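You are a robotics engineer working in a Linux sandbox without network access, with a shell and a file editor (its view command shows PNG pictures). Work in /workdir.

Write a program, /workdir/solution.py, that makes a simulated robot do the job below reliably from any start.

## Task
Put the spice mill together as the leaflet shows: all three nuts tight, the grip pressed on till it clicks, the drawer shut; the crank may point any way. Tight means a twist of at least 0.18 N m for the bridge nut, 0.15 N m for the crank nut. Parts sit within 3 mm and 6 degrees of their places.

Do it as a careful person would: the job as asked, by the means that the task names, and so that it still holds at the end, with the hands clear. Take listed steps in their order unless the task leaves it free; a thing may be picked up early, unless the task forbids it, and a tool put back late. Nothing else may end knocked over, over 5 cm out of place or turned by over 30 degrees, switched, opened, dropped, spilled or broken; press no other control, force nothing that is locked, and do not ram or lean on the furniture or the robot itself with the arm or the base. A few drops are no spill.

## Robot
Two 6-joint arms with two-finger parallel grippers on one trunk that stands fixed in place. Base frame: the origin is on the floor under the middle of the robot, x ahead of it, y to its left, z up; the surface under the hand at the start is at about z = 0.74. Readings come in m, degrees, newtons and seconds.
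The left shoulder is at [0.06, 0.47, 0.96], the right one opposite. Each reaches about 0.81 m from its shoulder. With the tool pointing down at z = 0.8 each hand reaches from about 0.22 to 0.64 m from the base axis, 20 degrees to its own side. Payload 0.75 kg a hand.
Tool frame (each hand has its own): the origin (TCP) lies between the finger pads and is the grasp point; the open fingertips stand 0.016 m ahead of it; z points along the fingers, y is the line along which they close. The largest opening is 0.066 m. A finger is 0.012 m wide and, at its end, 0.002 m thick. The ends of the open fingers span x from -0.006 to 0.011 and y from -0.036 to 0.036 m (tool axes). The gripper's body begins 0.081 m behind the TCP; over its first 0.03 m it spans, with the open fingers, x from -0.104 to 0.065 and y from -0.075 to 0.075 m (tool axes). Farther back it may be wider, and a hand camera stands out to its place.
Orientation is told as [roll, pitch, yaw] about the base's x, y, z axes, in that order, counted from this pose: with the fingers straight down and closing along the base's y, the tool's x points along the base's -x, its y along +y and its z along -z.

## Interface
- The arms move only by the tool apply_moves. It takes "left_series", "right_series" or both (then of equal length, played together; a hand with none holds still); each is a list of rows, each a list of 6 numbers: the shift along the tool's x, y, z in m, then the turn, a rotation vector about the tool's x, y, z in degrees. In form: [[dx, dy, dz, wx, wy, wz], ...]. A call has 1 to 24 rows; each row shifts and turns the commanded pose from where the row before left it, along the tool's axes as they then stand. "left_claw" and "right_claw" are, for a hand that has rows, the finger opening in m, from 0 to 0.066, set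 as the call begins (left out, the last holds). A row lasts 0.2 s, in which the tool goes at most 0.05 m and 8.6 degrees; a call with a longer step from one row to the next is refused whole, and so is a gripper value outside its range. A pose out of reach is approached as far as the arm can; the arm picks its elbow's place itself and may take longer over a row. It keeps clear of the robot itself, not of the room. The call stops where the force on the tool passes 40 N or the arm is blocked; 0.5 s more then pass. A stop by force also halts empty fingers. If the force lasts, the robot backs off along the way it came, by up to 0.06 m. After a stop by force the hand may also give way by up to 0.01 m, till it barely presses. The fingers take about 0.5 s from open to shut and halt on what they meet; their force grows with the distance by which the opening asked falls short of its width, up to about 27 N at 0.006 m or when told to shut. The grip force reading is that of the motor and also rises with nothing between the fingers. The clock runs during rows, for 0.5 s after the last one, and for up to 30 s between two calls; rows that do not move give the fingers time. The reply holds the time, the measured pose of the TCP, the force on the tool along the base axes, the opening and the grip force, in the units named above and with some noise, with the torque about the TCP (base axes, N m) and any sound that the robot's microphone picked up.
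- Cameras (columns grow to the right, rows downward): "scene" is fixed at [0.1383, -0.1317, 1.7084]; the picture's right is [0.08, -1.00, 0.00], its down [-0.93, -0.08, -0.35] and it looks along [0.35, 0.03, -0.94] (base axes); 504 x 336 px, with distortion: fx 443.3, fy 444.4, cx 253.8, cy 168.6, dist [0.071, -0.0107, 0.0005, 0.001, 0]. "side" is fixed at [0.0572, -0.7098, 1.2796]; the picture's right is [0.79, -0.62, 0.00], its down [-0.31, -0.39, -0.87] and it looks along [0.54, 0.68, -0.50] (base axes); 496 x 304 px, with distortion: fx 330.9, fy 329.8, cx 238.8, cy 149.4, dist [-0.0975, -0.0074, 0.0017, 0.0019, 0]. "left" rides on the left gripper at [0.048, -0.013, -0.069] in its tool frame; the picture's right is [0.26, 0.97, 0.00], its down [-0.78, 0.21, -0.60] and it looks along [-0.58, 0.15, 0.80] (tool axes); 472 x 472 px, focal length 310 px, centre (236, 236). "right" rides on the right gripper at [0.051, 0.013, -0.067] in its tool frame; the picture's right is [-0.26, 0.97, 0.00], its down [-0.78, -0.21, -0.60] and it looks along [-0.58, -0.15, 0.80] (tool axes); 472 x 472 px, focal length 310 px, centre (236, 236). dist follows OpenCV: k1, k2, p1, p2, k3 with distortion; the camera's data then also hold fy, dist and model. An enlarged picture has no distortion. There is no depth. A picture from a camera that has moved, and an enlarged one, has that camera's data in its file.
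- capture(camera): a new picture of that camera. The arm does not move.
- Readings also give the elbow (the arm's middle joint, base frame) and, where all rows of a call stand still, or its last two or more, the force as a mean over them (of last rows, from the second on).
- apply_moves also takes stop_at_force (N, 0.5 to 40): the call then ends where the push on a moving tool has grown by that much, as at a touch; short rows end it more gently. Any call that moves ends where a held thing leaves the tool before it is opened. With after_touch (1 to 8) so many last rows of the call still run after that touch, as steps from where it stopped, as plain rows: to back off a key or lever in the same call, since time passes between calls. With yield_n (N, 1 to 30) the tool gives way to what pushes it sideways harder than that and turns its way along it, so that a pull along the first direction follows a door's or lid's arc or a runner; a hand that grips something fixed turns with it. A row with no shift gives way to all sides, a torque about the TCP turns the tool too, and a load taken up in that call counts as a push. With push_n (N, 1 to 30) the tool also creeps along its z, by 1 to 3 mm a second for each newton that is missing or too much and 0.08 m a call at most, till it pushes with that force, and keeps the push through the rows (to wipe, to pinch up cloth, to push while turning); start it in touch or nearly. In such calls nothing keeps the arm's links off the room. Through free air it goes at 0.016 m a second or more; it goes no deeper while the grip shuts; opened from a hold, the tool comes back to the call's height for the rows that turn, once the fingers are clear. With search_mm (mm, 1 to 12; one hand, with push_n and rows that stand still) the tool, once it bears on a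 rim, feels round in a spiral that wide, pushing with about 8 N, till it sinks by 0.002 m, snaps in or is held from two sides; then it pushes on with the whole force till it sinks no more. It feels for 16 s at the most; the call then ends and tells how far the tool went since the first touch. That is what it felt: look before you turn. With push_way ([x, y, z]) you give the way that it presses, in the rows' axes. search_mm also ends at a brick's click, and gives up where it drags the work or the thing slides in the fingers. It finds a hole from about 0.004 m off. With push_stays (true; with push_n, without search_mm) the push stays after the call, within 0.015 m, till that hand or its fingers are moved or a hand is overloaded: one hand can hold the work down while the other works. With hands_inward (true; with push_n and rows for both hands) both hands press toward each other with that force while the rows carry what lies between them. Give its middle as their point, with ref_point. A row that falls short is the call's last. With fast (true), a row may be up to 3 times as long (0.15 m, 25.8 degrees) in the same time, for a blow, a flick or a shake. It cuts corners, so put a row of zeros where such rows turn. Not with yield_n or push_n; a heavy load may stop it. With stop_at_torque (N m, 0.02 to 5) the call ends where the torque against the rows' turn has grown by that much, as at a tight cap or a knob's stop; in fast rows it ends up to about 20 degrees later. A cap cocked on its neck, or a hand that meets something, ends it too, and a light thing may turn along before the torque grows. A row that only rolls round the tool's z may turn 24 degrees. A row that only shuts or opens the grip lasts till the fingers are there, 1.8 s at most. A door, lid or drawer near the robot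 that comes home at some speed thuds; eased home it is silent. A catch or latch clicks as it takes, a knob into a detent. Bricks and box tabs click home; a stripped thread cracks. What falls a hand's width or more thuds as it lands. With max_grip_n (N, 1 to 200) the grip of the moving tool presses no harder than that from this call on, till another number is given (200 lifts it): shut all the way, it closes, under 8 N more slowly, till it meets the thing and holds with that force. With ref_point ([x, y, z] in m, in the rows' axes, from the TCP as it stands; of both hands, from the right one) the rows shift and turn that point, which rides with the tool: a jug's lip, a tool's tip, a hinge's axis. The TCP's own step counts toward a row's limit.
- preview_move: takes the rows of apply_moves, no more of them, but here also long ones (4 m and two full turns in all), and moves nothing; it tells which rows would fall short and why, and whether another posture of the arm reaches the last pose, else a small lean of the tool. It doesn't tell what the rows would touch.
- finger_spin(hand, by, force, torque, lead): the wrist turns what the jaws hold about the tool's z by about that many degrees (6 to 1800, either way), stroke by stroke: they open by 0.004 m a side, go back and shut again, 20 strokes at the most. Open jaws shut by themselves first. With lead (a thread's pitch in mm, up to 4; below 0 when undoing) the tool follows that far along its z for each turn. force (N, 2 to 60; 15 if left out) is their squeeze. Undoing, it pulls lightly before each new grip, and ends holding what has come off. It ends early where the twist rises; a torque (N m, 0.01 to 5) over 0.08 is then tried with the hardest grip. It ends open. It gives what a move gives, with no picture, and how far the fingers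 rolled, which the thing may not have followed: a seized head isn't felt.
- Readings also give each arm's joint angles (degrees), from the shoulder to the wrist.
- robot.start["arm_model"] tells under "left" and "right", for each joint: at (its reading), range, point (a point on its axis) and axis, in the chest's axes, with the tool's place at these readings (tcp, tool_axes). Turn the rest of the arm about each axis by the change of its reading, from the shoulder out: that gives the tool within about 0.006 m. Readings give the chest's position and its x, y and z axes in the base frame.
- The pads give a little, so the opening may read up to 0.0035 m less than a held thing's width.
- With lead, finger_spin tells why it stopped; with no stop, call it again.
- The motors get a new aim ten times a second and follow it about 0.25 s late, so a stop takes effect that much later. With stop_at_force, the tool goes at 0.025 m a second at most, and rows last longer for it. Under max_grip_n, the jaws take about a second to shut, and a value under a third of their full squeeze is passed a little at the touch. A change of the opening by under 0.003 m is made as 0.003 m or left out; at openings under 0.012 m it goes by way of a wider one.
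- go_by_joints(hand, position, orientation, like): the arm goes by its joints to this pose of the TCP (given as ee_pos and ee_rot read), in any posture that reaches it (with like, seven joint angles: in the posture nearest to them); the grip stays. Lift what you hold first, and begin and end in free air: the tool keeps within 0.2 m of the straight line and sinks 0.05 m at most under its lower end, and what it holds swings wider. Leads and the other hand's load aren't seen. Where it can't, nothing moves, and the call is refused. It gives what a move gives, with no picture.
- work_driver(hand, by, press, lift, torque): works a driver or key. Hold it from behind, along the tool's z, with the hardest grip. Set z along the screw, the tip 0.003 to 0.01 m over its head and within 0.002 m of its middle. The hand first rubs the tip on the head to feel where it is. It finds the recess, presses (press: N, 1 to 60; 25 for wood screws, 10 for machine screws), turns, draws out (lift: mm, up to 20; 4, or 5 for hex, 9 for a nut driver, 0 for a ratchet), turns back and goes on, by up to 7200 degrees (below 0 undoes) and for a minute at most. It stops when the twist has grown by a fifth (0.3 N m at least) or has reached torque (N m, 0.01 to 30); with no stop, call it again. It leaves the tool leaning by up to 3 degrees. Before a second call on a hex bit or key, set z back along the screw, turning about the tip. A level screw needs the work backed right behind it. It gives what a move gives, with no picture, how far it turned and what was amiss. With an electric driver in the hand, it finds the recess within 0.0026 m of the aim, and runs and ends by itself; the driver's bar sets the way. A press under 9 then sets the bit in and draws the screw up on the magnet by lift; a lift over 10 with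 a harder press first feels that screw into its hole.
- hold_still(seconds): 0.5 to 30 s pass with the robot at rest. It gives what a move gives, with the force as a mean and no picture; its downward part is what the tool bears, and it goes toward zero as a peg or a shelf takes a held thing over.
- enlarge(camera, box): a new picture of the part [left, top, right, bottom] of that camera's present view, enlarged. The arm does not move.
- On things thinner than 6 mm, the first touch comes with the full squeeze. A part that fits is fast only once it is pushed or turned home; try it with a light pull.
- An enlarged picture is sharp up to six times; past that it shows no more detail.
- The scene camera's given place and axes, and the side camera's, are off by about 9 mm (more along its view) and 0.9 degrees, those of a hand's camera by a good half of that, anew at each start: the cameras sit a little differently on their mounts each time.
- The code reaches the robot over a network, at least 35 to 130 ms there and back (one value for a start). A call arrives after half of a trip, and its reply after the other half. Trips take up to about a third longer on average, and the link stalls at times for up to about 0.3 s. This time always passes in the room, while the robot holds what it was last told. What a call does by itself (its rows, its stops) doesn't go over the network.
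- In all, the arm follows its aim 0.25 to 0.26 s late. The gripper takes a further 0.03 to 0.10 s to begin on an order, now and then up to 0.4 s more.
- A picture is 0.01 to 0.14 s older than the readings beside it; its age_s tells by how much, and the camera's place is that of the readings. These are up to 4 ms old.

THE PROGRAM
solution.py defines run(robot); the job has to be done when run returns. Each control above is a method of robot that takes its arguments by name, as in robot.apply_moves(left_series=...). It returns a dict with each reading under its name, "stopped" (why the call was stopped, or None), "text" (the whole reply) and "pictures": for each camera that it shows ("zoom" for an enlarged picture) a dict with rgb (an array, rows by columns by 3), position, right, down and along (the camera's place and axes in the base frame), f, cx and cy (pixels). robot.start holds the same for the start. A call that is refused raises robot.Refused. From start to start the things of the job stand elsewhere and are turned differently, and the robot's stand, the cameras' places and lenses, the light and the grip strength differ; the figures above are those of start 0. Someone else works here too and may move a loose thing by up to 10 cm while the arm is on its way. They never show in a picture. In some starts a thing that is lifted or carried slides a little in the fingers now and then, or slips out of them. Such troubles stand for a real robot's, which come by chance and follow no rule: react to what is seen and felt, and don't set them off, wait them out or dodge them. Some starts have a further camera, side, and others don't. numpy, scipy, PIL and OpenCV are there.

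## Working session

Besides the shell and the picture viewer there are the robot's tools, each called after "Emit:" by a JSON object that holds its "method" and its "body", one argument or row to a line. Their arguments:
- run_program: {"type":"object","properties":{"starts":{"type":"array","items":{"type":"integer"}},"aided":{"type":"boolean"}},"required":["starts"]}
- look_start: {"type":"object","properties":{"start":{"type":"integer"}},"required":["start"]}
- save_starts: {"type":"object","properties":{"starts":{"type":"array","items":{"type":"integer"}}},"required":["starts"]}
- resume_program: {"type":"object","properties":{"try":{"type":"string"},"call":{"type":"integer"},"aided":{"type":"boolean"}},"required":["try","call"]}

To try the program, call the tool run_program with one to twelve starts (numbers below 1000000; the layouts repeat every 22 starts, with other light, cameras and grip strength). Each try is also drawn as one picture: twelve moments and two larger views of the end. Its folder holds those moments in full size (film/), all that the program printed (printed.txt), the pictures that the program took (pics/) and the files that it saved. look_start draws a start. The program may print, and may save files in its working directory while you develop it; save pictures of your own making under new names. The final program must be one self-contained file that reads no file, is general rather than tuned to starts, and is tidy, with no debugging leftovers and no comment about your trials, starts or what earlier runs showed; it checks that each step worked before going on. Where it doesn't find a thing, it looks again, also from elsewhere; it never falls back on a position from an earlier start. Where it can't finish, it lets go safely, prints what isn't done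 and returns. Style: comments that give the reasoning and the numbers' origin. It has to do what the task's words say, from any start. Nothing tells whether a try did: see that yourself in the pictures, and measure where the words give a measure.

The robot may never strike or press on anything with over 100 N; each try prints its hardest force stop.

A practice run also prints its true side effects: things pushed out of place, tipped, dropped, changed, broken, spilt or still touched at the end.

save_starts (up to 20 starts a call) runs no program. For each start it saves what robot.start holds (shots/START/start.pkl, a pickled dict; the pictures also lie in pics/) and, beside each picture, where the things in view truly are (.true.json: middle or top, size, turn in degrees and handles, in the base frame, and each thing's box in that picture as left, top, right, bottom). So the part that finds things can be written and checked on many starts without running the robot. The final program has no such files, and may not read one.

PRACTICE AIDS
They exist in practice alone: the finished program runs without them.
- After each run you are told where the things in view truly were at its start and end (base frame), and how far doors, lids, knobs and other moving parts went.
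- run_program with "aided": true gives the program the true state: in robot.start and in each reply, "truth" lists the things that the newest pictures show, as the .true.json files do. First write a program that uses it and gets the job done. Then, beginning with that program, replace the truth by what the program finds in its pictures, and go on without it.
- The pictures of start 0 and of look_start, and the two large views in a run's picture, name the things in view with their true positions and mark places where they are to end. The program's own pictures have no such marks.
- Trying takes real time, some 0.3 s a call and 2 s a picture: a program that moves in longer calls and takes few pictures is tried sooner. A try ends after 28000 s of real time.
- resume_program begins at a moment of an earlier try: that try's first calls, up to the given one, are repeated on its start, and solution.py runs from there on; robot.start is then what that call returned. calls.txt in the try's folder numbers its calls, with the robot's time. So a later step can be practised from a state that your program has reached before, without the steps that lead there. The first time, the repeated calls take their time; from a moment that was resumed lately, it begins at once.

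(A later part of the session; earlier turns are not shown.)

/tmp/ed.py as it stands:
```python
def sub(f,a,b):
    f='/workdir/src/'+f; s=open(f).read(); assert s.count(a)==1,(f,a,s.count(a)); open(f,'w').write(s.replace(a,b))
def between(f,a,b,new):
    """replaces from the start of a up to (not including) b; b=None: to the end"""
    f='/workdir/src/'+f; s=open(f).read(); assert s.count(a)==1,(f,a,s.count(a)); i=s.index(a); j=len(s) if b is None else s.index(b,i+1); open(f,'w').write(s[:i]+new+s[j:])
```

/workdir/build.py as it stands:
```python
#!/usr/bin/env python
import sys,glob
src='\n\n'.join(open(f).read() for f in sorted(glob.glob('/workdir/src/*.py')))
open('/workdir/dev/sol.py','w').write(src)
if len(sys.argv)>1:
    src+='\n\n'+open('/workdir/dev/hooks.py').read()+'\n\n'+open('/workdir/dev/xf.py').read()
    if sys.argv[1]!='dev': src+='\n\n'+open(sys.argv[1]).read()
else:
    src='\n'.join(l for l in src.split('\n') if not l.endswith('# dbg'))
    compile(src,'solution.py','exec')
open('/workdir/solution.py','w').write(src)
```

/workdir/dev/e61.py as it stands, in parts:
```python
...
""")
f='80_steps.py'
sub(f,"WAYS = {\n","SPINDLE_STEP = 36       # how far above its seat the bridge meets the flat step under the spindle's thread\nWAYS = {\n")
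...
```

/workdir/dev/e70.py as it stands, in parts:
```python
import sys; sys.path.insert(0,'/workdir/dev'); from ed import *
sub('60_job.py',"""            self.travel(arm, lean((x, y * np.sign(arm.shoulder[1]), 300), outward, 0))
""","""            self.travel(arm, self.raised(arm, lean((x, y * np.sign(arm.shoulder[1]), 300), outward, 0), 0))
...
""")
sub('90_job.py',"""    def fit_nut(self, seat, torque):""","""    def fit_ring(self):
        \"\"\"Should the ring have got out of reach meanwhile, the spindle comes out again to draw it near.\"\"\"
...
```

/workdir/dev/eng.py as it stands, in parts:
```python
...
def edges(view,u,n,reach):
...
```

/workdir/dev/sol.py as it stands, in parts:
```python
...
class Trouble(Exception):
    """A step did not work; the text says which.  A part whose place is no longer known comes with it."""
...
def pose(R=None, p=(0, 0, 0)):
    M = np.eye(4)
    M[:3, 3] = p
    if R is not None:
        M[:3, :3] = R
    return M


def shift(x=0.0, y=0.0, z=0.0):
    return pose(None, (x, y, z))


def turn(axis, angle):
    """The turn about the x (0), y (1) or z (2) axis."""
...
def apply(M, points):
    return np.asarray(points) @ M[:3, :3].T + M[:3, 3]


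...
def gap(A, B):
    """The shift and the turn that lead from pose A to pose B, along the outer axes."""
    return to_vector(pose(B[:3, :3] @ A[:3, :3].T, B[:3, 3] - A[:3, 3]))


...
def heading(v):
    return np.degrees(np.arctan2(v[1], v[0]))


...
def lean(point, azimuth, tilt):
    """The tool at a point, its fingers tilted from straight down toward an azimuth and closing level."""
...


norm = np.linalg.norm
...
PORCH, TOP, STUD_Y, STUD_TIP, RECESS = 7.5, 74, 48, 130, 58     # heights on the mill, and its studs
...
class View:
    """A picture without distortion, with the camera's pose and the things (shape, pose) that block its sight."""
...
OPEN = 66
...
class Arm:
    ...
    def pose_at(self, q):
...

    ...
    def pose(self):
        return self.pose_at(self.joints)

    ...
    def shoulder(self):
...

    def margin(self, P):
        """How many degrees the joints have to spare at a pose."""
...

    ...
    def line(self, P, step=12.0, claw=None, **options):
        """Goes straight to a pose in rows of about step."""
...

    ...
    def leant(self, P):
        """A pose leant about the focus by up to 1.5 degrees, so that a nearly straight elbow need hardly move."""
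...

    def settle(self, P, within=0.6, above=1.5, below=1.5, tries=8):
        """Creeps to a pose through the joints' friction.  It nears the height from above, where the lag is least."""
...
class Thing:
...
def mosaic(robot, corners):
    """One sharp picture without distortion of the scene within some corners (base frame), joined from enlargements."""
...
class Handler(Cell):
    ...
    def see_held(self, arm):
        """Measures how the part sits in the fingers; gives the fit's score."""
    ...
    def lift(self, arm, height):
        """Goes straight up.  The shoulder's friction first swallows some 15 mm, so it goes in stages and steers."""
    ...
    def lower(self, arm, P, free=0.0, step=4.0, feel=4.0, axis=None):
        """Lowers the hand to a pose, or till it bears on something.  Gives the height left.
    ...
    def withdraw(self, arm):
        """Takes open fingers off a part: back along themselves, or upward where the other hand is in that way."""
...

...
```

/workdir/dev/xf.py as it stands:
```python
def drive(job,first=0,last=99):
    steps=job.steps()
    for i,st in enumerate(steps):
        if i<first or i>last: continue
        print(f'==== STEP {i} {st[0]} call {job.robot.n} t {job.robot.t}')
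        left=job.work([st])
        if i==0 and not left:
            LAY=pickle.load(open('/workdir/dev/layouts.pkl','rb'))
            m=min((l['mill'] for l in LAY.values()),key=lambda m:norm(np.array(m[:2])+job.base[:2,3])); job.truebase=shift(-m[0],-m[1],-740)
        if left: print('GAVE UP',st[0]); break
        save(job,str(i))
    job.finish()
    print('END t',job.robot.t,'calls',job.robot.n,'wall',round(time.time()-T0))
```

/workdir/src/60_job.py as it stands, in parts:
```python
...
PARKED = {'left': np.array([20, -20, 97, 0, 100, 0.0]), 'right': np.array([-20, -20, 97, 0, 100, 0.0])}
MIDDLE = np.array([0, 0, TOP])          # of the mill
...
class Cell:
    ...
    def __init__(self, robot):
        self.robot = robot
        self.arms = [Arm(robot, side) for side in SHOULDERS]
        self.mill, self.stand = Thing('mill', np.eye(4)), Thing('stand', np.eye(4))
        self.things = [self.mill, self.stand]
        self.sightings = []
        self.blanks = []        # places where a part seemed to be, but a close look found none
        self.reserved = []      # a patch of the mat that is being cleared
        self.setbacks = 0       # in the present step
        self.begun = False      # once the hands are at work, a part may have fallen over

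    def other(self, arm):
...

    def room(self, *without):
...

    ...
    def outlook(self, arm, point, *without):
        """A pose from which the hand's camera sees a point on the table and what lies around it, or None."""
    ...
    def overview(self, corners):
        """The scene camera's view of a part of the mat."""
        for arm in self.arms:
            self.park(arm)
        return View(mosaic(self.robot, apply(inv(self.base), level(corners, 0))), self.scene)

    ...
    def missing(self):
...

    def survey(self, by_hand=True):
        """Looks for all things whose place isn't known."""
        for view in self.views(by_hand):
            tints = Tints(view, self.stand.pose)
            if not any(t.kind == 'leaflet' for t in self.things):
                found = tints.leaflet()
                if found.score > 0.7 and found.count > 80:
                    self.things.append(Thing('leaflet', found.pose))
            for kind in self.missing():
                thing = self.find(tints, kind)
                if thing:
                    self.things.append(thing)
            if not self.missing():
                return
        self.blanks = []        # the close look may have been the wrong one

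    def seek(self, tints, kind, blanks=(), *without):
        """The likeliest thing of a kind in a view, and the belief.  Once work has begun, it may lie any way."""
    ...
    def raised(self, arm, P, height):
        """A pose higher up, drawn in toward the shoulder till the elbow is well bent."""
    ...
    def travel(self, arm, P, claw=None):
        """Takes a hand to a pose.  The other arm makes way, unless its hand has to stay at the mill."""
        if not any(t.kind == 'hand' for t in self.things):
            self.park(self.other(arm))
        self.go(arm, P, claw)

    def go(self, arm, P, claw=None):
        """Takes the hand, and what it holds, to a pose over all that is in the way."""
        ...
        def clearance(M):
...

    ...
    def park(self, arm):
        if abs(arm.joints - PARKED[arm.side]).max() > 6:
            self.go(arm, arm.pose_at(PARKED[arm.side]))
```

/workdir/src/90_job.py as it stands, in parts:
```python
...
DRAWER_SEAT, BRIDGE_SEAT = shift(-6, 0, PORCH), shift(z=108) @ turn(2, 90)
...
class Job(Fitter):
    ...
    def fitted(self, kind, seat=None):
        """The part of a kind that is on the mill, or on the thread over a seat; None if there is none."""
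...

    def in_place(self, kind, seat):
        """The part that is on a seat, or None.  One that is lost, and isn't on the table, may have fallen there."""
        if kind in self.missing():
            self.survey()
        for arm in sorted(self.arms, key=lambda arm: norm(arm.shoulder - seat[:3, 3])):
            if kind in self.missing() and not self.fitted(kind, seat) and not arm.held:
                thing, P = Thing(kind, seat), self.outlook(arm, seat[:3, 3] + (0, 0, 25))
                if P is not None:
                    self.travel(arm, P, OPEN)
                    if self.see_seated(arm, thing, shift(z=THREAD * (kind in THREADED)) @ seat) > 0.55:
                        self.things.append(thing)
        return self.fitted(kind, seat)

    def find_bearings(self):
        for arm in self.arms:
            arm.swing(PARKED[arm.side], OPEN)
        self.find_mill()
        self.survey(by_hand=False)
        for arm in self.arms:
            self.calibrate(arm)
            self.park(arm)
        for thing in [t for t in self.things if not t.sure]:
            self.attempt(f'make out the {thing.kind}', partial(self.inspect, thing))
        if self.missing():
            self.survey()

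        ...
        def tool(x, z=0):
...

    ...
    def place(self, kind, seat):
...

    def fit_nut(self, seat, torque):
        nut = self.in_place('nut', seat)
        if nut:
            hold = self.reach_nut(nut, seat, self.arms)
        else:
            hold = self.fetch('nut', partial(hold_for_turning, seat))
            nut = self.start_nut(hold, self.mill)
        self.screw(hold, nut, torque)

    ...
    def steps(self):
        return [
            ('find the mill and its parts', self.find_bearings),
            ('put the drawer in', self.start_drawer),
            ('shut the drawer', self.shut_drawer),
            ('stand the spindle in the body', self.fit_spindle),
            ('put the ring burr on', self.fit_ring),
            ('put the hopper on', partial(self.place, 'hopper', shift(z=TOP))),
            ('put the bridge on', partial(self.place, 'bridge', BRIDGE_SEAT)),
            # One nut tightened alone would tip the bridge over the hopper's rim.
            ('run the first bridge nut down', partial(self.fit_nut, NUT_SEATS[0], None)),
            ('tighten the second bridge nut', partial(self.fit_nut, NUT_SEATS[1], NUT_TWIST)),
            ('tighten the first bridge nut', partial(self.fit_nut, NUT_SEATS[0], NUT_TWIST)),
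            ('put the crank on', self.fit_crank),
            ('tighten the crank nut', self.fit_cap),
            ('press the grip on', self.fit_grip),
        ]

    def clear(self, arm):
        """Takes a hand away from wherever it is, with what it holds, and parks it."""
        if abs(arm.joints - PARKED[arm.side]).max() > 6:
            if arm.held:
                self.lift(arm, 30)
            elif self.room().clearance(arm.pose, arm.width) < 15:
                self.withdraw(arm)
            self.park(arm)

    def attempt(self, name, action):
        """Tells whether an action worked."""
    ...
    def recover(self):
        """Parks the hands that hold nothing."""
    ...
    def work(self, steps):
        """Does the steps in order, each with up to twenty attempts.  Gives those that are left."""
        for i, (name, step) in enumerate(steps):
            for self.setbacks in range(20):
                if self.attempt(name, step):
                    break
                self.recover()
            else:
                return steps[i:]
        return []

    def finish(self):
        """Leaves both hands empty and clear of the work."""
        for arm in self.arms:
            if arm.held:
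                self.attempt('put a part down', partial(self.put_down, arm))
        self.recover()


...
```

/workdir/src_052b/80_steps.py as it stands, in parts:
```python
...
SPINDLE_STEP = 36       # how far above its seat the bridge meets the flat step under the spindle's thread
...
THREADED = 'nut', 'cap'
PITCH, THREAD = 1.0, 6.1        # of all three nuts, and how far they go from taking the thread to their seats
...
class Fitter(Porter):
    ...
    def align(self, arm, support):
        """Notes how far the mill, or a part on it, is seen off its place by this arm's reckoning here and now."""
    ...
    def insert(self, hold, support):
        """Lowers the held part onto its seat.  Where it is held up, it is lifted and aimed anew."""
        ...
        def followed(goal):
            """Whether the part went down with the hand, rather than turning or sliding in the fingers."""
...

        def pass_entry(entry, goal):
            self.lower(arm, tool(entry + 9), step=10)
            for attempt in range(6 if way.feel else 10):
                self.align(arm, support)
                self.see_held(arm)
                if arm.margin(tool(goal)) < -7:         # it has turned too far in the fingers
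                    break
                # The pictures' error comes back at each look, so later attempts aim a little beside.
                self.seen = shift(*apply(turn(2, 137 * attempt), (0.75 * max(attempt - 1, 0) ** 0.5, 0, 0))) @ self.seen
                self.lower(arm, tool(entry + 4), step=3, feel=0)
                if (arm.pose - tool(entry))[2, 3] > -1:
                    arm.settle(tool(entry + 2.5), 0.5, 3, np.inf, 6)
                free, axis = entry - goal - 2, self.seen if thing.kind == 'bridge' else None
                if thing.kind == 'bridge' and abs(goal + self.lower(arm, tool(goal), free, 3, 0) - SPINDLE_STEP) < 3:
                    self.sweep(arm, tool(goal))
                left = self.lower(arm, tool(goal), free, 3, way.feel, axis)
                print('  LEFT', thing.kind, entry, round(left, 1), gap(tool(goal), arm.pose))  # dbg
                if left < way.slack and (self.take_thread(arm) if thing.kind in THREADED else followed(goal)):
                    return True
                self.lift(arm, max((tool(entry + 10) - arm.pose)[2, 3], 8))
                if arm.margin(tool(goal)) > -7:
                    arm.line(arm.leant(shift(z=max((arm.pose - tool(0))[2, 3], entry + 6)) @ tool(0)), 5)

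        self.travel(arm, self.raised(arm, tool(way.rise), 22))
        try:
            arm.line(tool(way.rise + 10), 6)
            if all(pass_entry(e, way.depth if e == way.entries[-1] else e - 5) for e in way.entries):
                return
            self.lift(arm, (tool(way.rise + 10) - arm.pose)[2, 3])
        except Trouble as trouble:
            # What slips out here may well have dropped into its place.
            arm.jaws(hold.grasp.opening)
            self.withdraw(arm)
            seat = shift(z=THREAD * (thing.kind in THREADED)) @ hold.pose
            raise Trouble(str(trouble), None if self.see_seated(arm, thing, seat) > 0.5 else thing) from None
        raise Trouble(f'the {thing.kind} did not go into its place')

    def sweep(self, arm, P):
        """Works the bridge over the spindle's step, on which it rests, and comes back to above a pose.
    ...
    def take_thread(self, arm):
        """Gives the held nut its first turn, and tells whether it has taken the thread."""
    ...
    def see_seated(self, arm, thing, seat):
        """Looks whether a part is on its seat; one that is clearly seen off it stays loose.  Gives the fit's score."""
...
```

View /tmp/m.png

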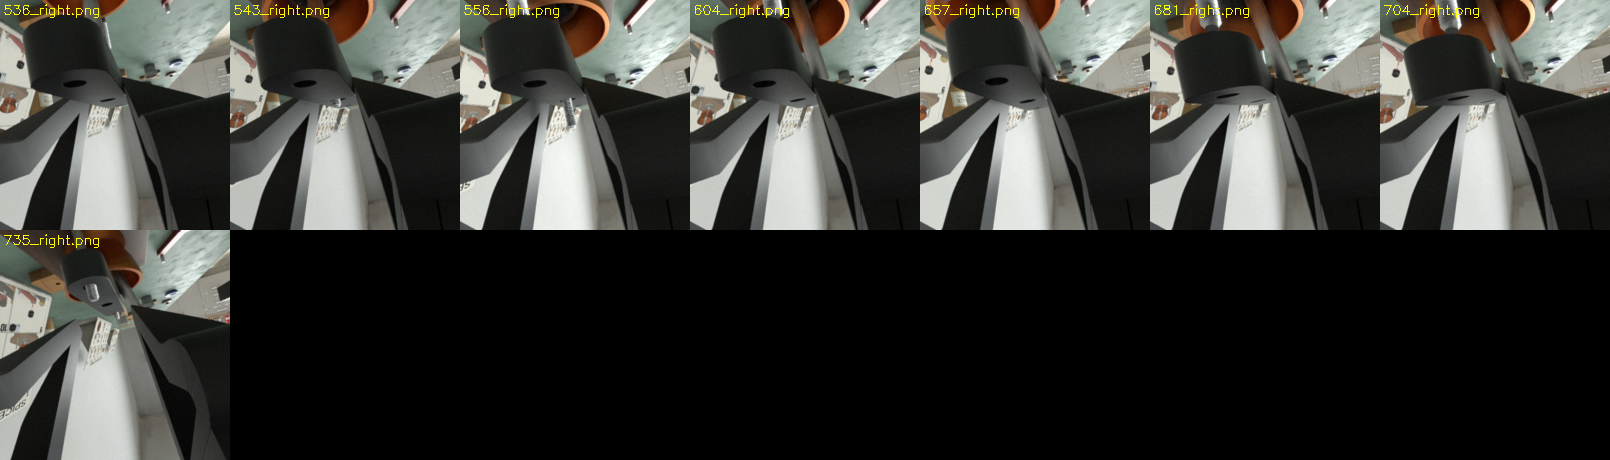

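```bash
cd /workdir; cat src/20_vision.py | sed -n 1,160p; grep -h "CRANK" runs/05[23]_*/printed.txt | awk '{printf "%s ", $2}'; echo; grep -h "SEATED" runs/05[23]_*/printed.txt | awk '{s[$2]=s[$2]" "$3} END{for(k in s) print k, s[k]}'; grep -n "^MAT\|^PLATE" src/*.py
```

```text
# ---------------------------------------------------------------------------------------------------------------
# Seeing: a shape's edges are drawn into a picture and its pose is moved till they lie on the picture's edges
# ---------------------------------------------------------------------------------------------------------------

BORDER = 100        # pixels around an edge map, so that a shape can slide out of the picture


def camera_pose(picture):
    u, _, vt = np.linalg.svd(np.array([picture['right'], picture['down'], picture['along']]).T)
    return pose(u @ vt, np.asarray(picture['position']) * 1e3)


class View:
    """A picture without distortion, with the camera's pose and the things (shape, pose) that block its sight."""

    def __init__(self, picture, camera, blockers=()):
        self.rgb, self.camera, self.blockers = picture['rgb'], camera, list(blockers)
        self.f, self.centre = picture['f'], np.array([picture['cx'], picture['cy']]) - 0.5
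        self.image = cv2.GaussianBlur(self.rgb.astype(np.float32), (0, 0), 0.7)
        self.size = np.array(self.rgb.shape[1::-1])
        self.maps = {}

    def pixels(self, points):
        p = apply(inv(self.camera), points)
        return self.centre + self.f * p[..., :2] / np.maximum(p[..., 2:], 1)

    def hidden(self, points, things):
        """Which points lie over 1 mm behind a face of one of the things."""
        eye = self.camera[:3, 3]
        distance = norm(points - eye, axis=1)[:, None]
        rays = ((points - eye) / distance).astype(np.float32)
        hidden = np.zeros(len(points), bool)
        for shape, M in things:
            near = norm(np.cross(rays, apply(M, shape.middle) - eye), axis=1) < shape.radius
            if near.any():
                t = (apply(M, shape.points) - eye)[shape.triangles]
                volume = (np.cross(t[:, 0], t[:, 1]) * t[:, 2]).sum(1)
                t, volume = t[volume < -1e-3], volume[volume < -1e-3, None]
                a, b, c = (rays[near] @ (np.cross(t[:, i - 2], t[:, i - 1]) / volume).T.astype(np.float32)
                           for i in range(3))
                hidden[near] |= ((a >= 0) & (b >= 0) & (c >= 0) & ((a + b + c) * (distance[near] - 1) > 1)).any(1)
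        return hidden

    def outline(self, shape, M, others=(), spacing=5):
        """Points a few pixels apart on the edges that are in sight, and the edges' normals in the picture."""
        a, b = shape.points[shape.edges[:, 0]], shape.points[shape.edges[:, 1]]
        facing = ((apply(inv(M), self.camera[:3, 3]) - a)[:, None] * shape.normals).sum(2) > 0
        keep = (facing[:, 0] != facing[:, 1]) | (shape.sharp & facing[:, 0])
        a, b = apply(M, a[keep]), apply(M, b[keep])
        keep = np.minimum(*((p - self.camera[:3, 3]) @ self.camera[:3, 2] for p in (a, b))) > 5
        a, b = a[keep], b[keep]
        along = self.pixels(b) - self.pixels(a)
        length = np.minimum(norm(along, axis=1), 1500)
        total = np.r_[0, np.cumsum(length)]
        at = np.arange(spacing / 2, total[-1], spacing)
        e = np.searchsorted(total, at, side='right') - 1
        points = a[e] + (b[e] - a[e]) * ((at - total[e]) / length[e])[:, None]
        u = self.pixels(points)
        keep = ((u > 3) & (u < self.size - 4)).all(1)
        keep[keep] = ~self.hidden(points[keep], [(shape, M), *others, *self.blockers])
        along = along[e[keep]] / norm(along[e[keep]], axis=1)[:, None]
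        return points[keep], np.c_[along[:, 1], -along[:, 0]]

    def nearest_edges(self, u, normals, reach):
        """How far along each normal the likeliest edge lies, and how clear it is (0 to 1)."""
        steps = np.arange(-reach - 2, reach + 3, dtype=np.float32)
        line = u[:, None] + steps[None, :, None] * normals[:, None]
        colour = 0
        for aside in (-1.2, 0, 1.2):
            at = (line + aside * normals[:, None, ::-1] * [-1, 1]).astype(np.float32)
            colour = colour + cv2.remap(self.image, at[..., 0], at[..., 1], cv2.INTER_LINEAR,
                                        borderMode=cv2.BORDER_REPLICATE) / 3
        change = colour[:, 2:] - colour[:, :-2]
        grey = change.mean(2, keepdims=True)
        # A change of hue counts for more than one of brightness, which shadows also make.
        strength = np.sqrt(grey[..., 0] ** 2 + 3 * ((change - grey) ** 2).sum(2))
        before, here, after = strength[:, :-2], strength[:, 1:-1], strength[:, 2:]
        peak = (here >= before) & (here > after)
        offset = steps[2:-2] + np.where(peak, 0.5 * (before - after) / np.minimum(before - 2 * here + after, -1e-6), 0)
        contrast = here / (colour[:, 2:-2].mean(2) + 20)
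        clear = peak * np.clip((contrast - 0.02) / 0.12, 0, 1) * (1 + np.minimum(contrast, 1)) / 1.3
        best = np.arange(len(u)), (clear * np.exp(-0.5 * (offset / (0.6 * reach)) ** 2)).argmax(1)
        return offset[best], np.minimum(clear[best], 1)

    def edge_maps(self, step):
        """How well an edge of each of eight directions fits at every step-th pixel; 0 on average by chance."""
        if step not in self.maps:
            small = cv2.GaussianBlur(self.image, (0, 0), 0.6 * step)[::step, ::step]
            grey = small.mean(2, keepdims=True)
            channels = np.concatenate([grey, 1.7 * (small - grey)], 2)
            gx, gy = (cv2.Sobel(channels, cv2.CV_32F, *d) / 4 / (grey + 20) for d in ((1, 0), (0, 1)))
            xx, xy, yy = (gx * gx).sum(2), (gx * gy).sum(2), (gy * gy).sum(2)
            strength, angle = np.clip((np.sqrt(xx + yy) - 0.03) / 0.15, 0, 1), 0.5 * np.arctan2(2 * xy, xx - yy)
            maps = [strength * (np.cos(angle - i * np.pi / 8) ** 8 - 0.27) / 0.73 for i in range(8)]
            self.maps[step] = np.pad(np.float32(maps), ((0, 0), (BORDER, BORDER), (BORDER, BORDER)))
        return self.maps[step]

    def slide(self, shape, M, reach, others=(), step=2):
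        """Slides a shape across the picture by up to reach (mm).  Gives the best match and the pose there."""
        points, normals = self.outline(shape, M, others, 6)
        if len(points) < 8:
            return 0.0, M
        scale = ((points - self.camera[:3, 3]) @ self.camera[:3, 2]).mean() / self.f
        r, maps = min(int(reach / scale / step) + 1, BORDER - 1), self.edge_maps(step)
        match = np.zeros((2 * r + 1, 2 * r + 1), np.float32)
        directions = np.round(np.arctan2(normals[:, 1], normals[:, 0]) / (np.pi / 8)).astype(int) % 8
        for (x, y), i in zip(np.round(self.pixels(points) / step).astype(int) + BORDER - r, directions):
            match += maps[i, y:y + 2 * r + 1, x:x + 2 * r + 1]
        y, x = np.unravel_index(match.argmax(), match.shape)
        return match.max() / len(points), shift(*(self.camera[:3, :2] @ [x - r, y - r] * step * scale)) @ M


class Fit:
    """A pose that was found; the share of the edges that were seen there, their number, and the pose's weight."""

    def __init__(self, M, score, count, weight):
        self.pose, self.score, self.count, self.weight = M, score, count, weight


def fit(sights, start, expected, sigma, frame, others=(), reaches=(10, 6, 4, 3, 2, 2)):
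    """Fits one pose to sights: (view, shape, the shape's offset from that pose).

    The pose is held toward the expected one; sigma is its spread along and about the axes of frame.
    """
    M, prior = start, np.diag(1 / np.asarray(sigma, float) ** 2)
    for reach in reaches:
        slopes, offsets, clears = [], [], []
        for view, shape, offset in sights:
            points, normals = view.outline(shape, M @ offset, others)
            if len(points):
                found, clear = view.nearest_edges(view.pixels(points), normals, reach)
                p = apply(inv(view.camera), points)
                slope = np.c_[normals, -(normals * p[:, :2]).sum(1) / p[:, 2]] * view.f / p[:, 2:]
                slope = slope @ view.camera[:3, :3].T @ frame[:3, :3]
                slopes.append(np.c_[slope, np.radians(np.cross(apply(inv(frame), points), slope))])
                offsets.append(found)
                clears.append(clear)
        if not slopes:
            return Fit(M, 0.0, 0, np.zeros((6, 6)))
        J, found, clear = np.vstack(slopes), np.concatenate(offsets), np.concatenate(clears)
        strayed = to_vector(inv(frame) @ M @ inv(expected) @ frame)
        # A wide search also takes wrong edges, so it is trusted less.
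        trust = min(1.0, (3 / reach) ** 2)
        w = clear * trust
        for _ in range(8):
            weight = J.T @ (J * w[:, None])
            step = np.linalg.solve(weight + prior, J.T @ (w * found) - prior @ strayed)
            rest = found - J @ step
            w = clear * trust / (1 + (rest / (0.25 * reach)) ** 2) ** 2
        M = frame @ from_vector(step) @ inv(frame) @ M
    return Fit(M, float((clear * (abs(rest) < 1)).mean()), len(rest), weight)


def locate(view, shape, expected, sigma, frame=None, others=(), guesses=None, reach=None, keep=2):
    """Finds a shape in one view: slides each guess into place, then fits the best of them."""
    frame = pose(None, apply(expected, shape.middle)) if frame is None else frame
    reach = 3 * max(sigma[:3]) if reach is None else reach
    slid = sorted((view.slide(shape, M, reach, others) for M in guesses or [expected]), key=lambda s: -s[0])
    fits = [fit([(view, shape, np.eye(4))], M, expected, sigma, frame, others) for _, M in slid[:keep]]
    return max(fits, key=lambda f: f.score)
0.67 0.68 0.79 0.94 0.9 0.83 0.9 0.96 0.87 0.95 0.68 0.76 0.69 0.7 0.85 0.76 0.78 0.85 0.74 0.83 0.78 0.88 0.85 0.84 0.82 0.66 0.81 0.64 0.69 0.8 0.71 0.86 0.74 0.91 0.72 0.77 0.74 0.67 0.74 0.68 0.75 0.76 0.87 0.79 0.85 0.94 0.82 0.88 0.64 0.68 0.92 0.69 0.88 0.81 0.91 
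spindle  0.57 0.79 0.68 0.82 0.73 0.77 0.78 0.75 0.79 0.74 0.79 0.81 0.81 0.79 0.73 0.74 0.73 0.79 0.72 0.8 0.72
hopper  0.66 0.68 0.87 0.81 0.87 0.87 0.71 0.88 0.86 0.77 0.92 0.72 0.9 0.89 0.72 0.86 0.72 0.7
ring  0.94 0.78 0.85 0.88 0.79 0.73 0.82 0.78 0.8 0.79 0.73 0.95 0.73 0.9 0.94 0.75 0.73 0.74 0.75
crank  0.95 0.93 0.9 0.94 0.74 0.81 0.75 0.91 0.96 0.87 0.81 0.86 0.78 0.77 0.79 0.86 0.95 0.79
bridge  0.93 0.76 0.96 0.8 0.89 0.94 0.85 0.75 0.85 0.84 0.85 0.8 0.83 0.85 0.68 0.82 0.87 0.82
grip  0.96 0.79 0.57 0.93 0.97 1.0 0.95 0.97 1.0 0.53 0.98 0.91 0.89 1.0 0.8 0.5 0.97 0.96
src/50_survey.py:8:MAT = -288, 260, -457, 470
```

```bash
cd /workdir; grep -h "LEFT cap\|LEFT bridge" runs/05[23]_*/printed.txt | awk '{print $2,$3,$4}' | awk '{k=$1" "$2; if ($3<3 || ($1=="cap" && $3<8)) ok[k]++; else bad[k]++} END{for(k in ok) print k, ok[k], bad[k]}'; for d in runs/05[23]_*; do echo $d $(grep -c "LEFT cap" $d/printed.txt) $(grep -c "LEFT bridge" $d/printed.txt) $(grep -c "sweep" $d/printed.txt) $(grep "LEFT cap" $d/printed.txt | awk '{printf "%s ", $4}'); done
```

```text
cap 7.5 19 
bridge 55.5 19 
bridge 22 18 
bridge 36 19 
runs/052_start101 1 3 0 5.4
runs/052_start103 1 3 0 5.3
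runs/052_start93 2 3 0 5.6 5.1
runs/052_start94 1 3 20 5.4
runs/052_start95 1 3 0 6.5
runs/052_start96 0 0 0
runs/052_start97 1 3 19 5.0
runs/052_start99 1 3 0 5.0
runs/053_start100 1 3 0 6.6
runs/053_start102 1 3 21 5.3
runs/053_start104 1 3 6 5.2
runs/053_start105 1 3 23 5.0
runs/053_start106 1 3 0 6.2
runs/053_start107 1 3 22 5.9
runs/053_start110 0 0 0
runs/053_start111 1 3 22 5.4
runs/053_start112 1 3 0 6.0
runs/053_start113 1 3 0 5.3
runs/053_start96 1 3 0 6.2
runs/053_start98 1 5 0 6.5
```

```bash
cd /workdir; cp -r src src_055; python - <<'E'
import sys; sys.path.insert(0,'/workdir/dev')
from ed import *
# waiting with a load
sub('60_job.py','''        for arm in self.arms:
            self.park(arm)
        return View(mosaic(''','''        for arm in self.arms:
            self.make_way(arm, corners)
        return View(mosaic(''')
sub('60_job.py','''            self.park(self.other(arm))
        self.go(arm, P, claw)''','''            self.make_way(self.other(arm), [arm.pose[:2, 3], P[:2, 3]])
        self.go(arm, P, claw)''')
sub('60_job.py','''            self.go(arm, arm.pose_at(PARKED[arm.side]))
''','''            self.go(arm, arm.pose_at(PARKED[arm.side]))

    def make_way(self, arm, points):
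        """Takes an arm away from some points.  A small part is kept low over the mat, not out over the floor."""
        side, poses = np.sign(arm.shoulder[1]), []
        if arm.held and arm.held[0].shape.radius < 25:
            # Two hands side by side take 160 mm; the places lie 150 mm inside the mat's edges.
            places = product((-135, -90, -45, 0), (220 * side, 260 * side, 300 * side), [70])
            poses = [lean(p, heading(p - arm.shoulder), 20) for p in places
                     if all((p[1] - y) * side > 160 for _, y in points)]
            poses = [P for P in poses if arm.margin(P) > 5 and self.room(arm.held[0]).clearance(P, arm.width) > 25]
        if not poses:
            return self.park(arm)
        P = min(poses, key=lambda P: norm((P - arm.pose)[:3, 3]))
        if norm(gap(arm.pose, P)) > 30:
            self.go(arm, P)
''')
sub('90_job.py','''                self.withdraw(arm)
            self.park(arm)

    def attempt''','''                self.withdraw(arm)
            self.make_way(arm, [MIDDLE[:2]])

    def attempt''')
sub('90_job.py','''"""Takes a hand away from wherever it is, with what it holds, and parks it."""''','''"""Takes a hand away from the mill or the table, with what it holds."""''')
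# limit on searching
sub('60_job.py','''        self.setbacks = 0       # in the present step
''','''        self.setbacks = 0       # in the present step
        self.searches = 0       # in the present step, that left something missing
''')
sub('60_job.py','''        self.blanks = []        # the close look may have been the wrong one
''','''        self.blanks = []        # the close look may have been the wrong one
        self.searches += by_hand
''')
between('90_job.py','''        """Does the steps in order, each''','''    def finish(self):''','''        """Does the steps in order, each with up to twenty attempts and six searches.  Gives those that are left."""
        for i, (name, step) in enumerate(steps):
            self.setbacks = self.searches = 0
            while not self.attempt(name, step):
                self.setbacks += 1
                if self.setbacks >= 20 or self.searches >= 6:
                    return steps[i:]
                self.recover()
        return []

''')
# release
sub('80_steps.py','''        self.see_seated(arm, thing, seat)
        if thing.loose:
            raise Trouble(f'the {thing.kind} sits askew')''','''        if self.see_seated(arm, thing, seat) < 0.42:
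            raise Trouble(f'the {thing.kind} was not seen in its place', thing)
        if thing.loose:
            raise Trouble(f'the {thing.kind} sits askew')''')
# bridge check
sub('90_job.py','''    def fit_nut(self, seat, torque):''','''    def fit_bridge(self):
        """The spindle leans aside so easily that the bridge can go down beside it unfelt, so it is looked at."""
        self.place('bridge', BRIDGE_SEAT)
        spindle = self.fitted('spindle')
        for score in self.looks(spindle, shift(z=RECESS), 90):
            leans, spindle.loose = spindle.loose, False
            if leans:
                break
            if score > 0.45 - 0.05 * self.setbacks:
                return
        self.fitted('bridge').loose = True
        raise Trouble('the spindle does not stand in the bridge')

    def fit_nut(self, seat, torque):''')
sub('90_job.py',"partial(self.place, 'bridge', BRIDGE_SEAT)),","self.fit_bridge),")
between('90_job.py','''    def in_place(self, kind, seat):''','''    def find_bearings(self):''','''    def looks(self, thing, seat, height):
        """Looks at a seat, and up to a height above it, with one free hand after the other.  Gives the scores."""
        for arm in sorted(self.arms, key=lambda arm: norm(arm.shoulder - seat[:3, 3])):
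            P = None if arm.held else self.outlook(arm, seat[:3, 3] + (0, 0, height), thing)
            if P is not None:
                self.travel(arm, P, OPEN)
                yield self.see_seated(arm, thing, seat)

    def in_place(self, kind, seat):
        """The part that is on a seat, or None.  One that is lost, and isn't on the table, may have fallen there."""
        if kind in self.missing():
            self.survey()
        if kind in self.missing() and not self.fitted(kind, seat):
            thing = Thing(kind, seat)
            if any(score > 0.55 for score in self.looks(thing, shift(z=THREAD * (kind in THREADED)) @ seat, 25)):
                self.things.append(thing)
        return self.fitted(kind, seat)

''')
between('80_steps.py','''        def pass_entry(entry, goal):''','''        except Trouble as trouble:
            # What slips out here''','''        def passed(entry, attempt):
            goal = way.depth if entry == way.entries[-1] else entry - 5
            # The pictures' error comes back at each look, so later attempts aim a little beside.
            self.seen = shift(*apply(turn(2, 137 * attempt), (0.75 * max(attempt - 1, 0) ** 0.5, 0, 0))) @ self.seen
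            self.lower(arm, tool(entry + 4), step=3, feel=0)
            if (arm.pose - tool(entry))[2, 3] > -1:
                arm.settle(tool(entry + 2.5), 0.5, 3, np.inf, 6)
            free, axis = entry - goal - 2, self.seen if thing.kind == 'bridge' else None
            if thing.kind == 'bridge' and abs(goal + self.lower(arm, tool(goal), free, 3, 0) - SPINDLE_STEP) < 3:
                self.sweep(arm, tool(goal))
            left = self.lower(arm, tool(goal), free, 3, way.feel, axis)
            print('  LEFT', thing.kind, entry, round(left, 1), gap(tool(goal), arm.pose))  # dbg
            return left < way.slack and (self.take_thread(arm) if thing.kind in THREADED else followed(goal))

        self.travel(arm, self.raised(arm, tool(way.rise), 22))
        try:
            arm.line(tool(way.rise + 10), 6)
            stage, failures = 0, [0] * len(way.entries)
            while max(failures) < (6 if way.feel else 10):
                self.lower(arm, tool(way.entries[stage] + 9), step=10)
                self.align(arm, support)
                self.see_held(arm)
                if arm.margin(tool(way.depth)) < -7:        # it has turned too far in the fingers
                    break
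                if passed(way.entries[stage], failures[stage]):
                    stage += 1
                    if stage == len(way.entries):
                        return
                    continue
                failures[stage] += 1
                # A bridge that is still up at the spindle's step may have come off the thread, so it begins anew.
                if (arm.pose - tool(0))[2, 3] > SPINDLE_STEP - 6:
                    stage = 0
                entry = way.entries[stage]
                self.lift(arm, max((tool(entry + 10) - arm.pose)[2, 3], 8))
                if arm.margin(tool(way.depth)) > -7:
                    arm.line(arm.leant(shift(z=max((arm.pose - tool(0))[2, 3], entry + 6)) @ tool(0)), 5)
            self.lift(arm, (tool(way.rise + 10) - arm.pose)[2, 3])
''')
E
sed -n '/def insert/,/def sweep/p' src/80_steps.py; cat dev/xf.py | head -40; cat dev/xa.py
```

```text
    def insert(self, hold, support):
        """Lowers the held part onto its seat.  Where it is held up, it is lifted and aimed anew."""
        arm, thing = hold.arm, hold.arm.held[0]
        way, self.seen = WAYS[thing.kind], np.eye(4)

        def tool(height):
            return self.seen @ shift(z=height) @ hold.pose @ inv(arm.held[1])

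        def followed(goal):
            """Whether the part went down with the hand, rather than turning or sliding in the fingers."""
            self.see_held(arm)
            off = gap(self.seen @ shift(z=goal) @ hold.pose, arm.pose @ arm.held[1])
            print('  FOLLOWED', off)  # dbg
            return off[2] < way.slack + 2 and norm(off[:2]) < 6 and norm(off[3:5]) < 7

        def passed(entry, attempt):
            goal = way.depth if entry == way.entries[-1] else entry - 5
            # The pictures' error comes back at each look, so later attempts aim a little beside.
            self.seen = shift(*apply(turn(2, 137 * attempt), (0.75 * max(attempt - 1, 0) ** 0.5, 0, 0))) @ self.seen
            self.lower(arm, tool(entry + 4), step=3, feel=0)
            if (arm.pose - tool(entry))[2, 3] > -1:
                arm.settle(tool(entry + 2.5), 0.5, 3, np.inf, 6)
            free, axis = entry - goal - 2, self.seen if thing.kind == 'bridge' else None
            if thing.kind == 'bridge' and abs(goal + self.lower(arm, tool(goal), free, 3, 0) - SPINDLE_STEP) < 3:
                self.sweep(arm, tool(goal))
            left = self.lower(arm, tool(goal), free, 3, way.feel, axis)
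            print('  LEFT', thing.kind, entry, round(left, 1), gap(tool(goal), arm.pose))  # dbg
            return left < way.slack and (self.take_thread(arm) if thing.kind in THREADED else followed(goal))

        self.travel(arm, self.raised(arm, tool(way.rise), 22))
        try:
            arm.line(tool(way.rise + 10), 6)
            stage, failures = 0, [0] * len(way.entries)
            while max(failures) < (6 if way.feel else 10):
                self.lower(arm, tool(way.entries[stage] + 9), step=10)
                self.align(arm, support)
                self.see_held(arm)
                if arm.margin(tool(way.depth)) < -7:        # it has turned too far in the fingers
                    break
                if passed(way.entries[stage], failures[stage]):
                    stage += 1
                    if stage == len(way.entries):
                        return
                    continue
                failures[stage] += 1
                # A bridge that is still up at the spindle's step may have come off the thread, so it begins anew.
                if (arm.pose - tool(0))[2, 3] > SPINDLE_STEP - 6:
                    stage = 0
                entry = way.entries[stage]
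                self.lift(arm, max((tool(entry + 10) - arm.pose)[2, 3], 8))
                if arm.margin(tool(way.depth)) > -7:
                    arm.line(arm.leant(shift(z=max((arm.pose - tool(0))[2, 3], entry + 6)) @ tool(0)), 5)
            self.lift(arm, (tool(way.rise + 10) - arm.pose)[2, 3])
        except Trouble as trouble:
            # What slips out here may well have dropped into its place.
            arm.jaws(hold.grasp.opening)
            self.withdraw(arm)
            seat = shift(z=THREAD * (thing.kind in THREADED)) @ hold.pose
            raise Trouble(str(trouble), None if self.see_seated(arm, thing, seat) > 0.5 else thing) from None
        raise Trouble(f'the {thing.kind} did not go into its place')

    def sweep(self, arm, P):
def drive(job,first=0,last=99):
    steps=job.steps()
    for i,st in enumerate(steps):
        if i<first or i>last: continue
        print(f'==== STEP {i} {st[0]} call {job.robot.n} t {job.robot.t}')
        left=job.work([st])
        if i==0 and not left:
            LAY=pickle.load(open('/workdir/dev/layouts.pkl','rb'))
            m=min((l['mill'] for l in LAY.values()),key=lambda m:norm(np.array(m[:2])+job.base[:2,3])); job.truebase=shift(-m[0],-m[1],-740)
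        if left: print('GAVE UP',st[0]); break
        save(job,str(i))
    job.finish()
    print('END t',job.robot.t,'calls',job.robot.n,'wall',round(time.time()-T0))
def run(robot):
    robot=ROBOT[0]=Rec(robot); drive(Job(robot),0,12)
```

```bash
cd /workdir; ./build.py dev/xa.py && python -m pyflakes solution.py | head
```

```text
python3.13: No module named pyflakes
```

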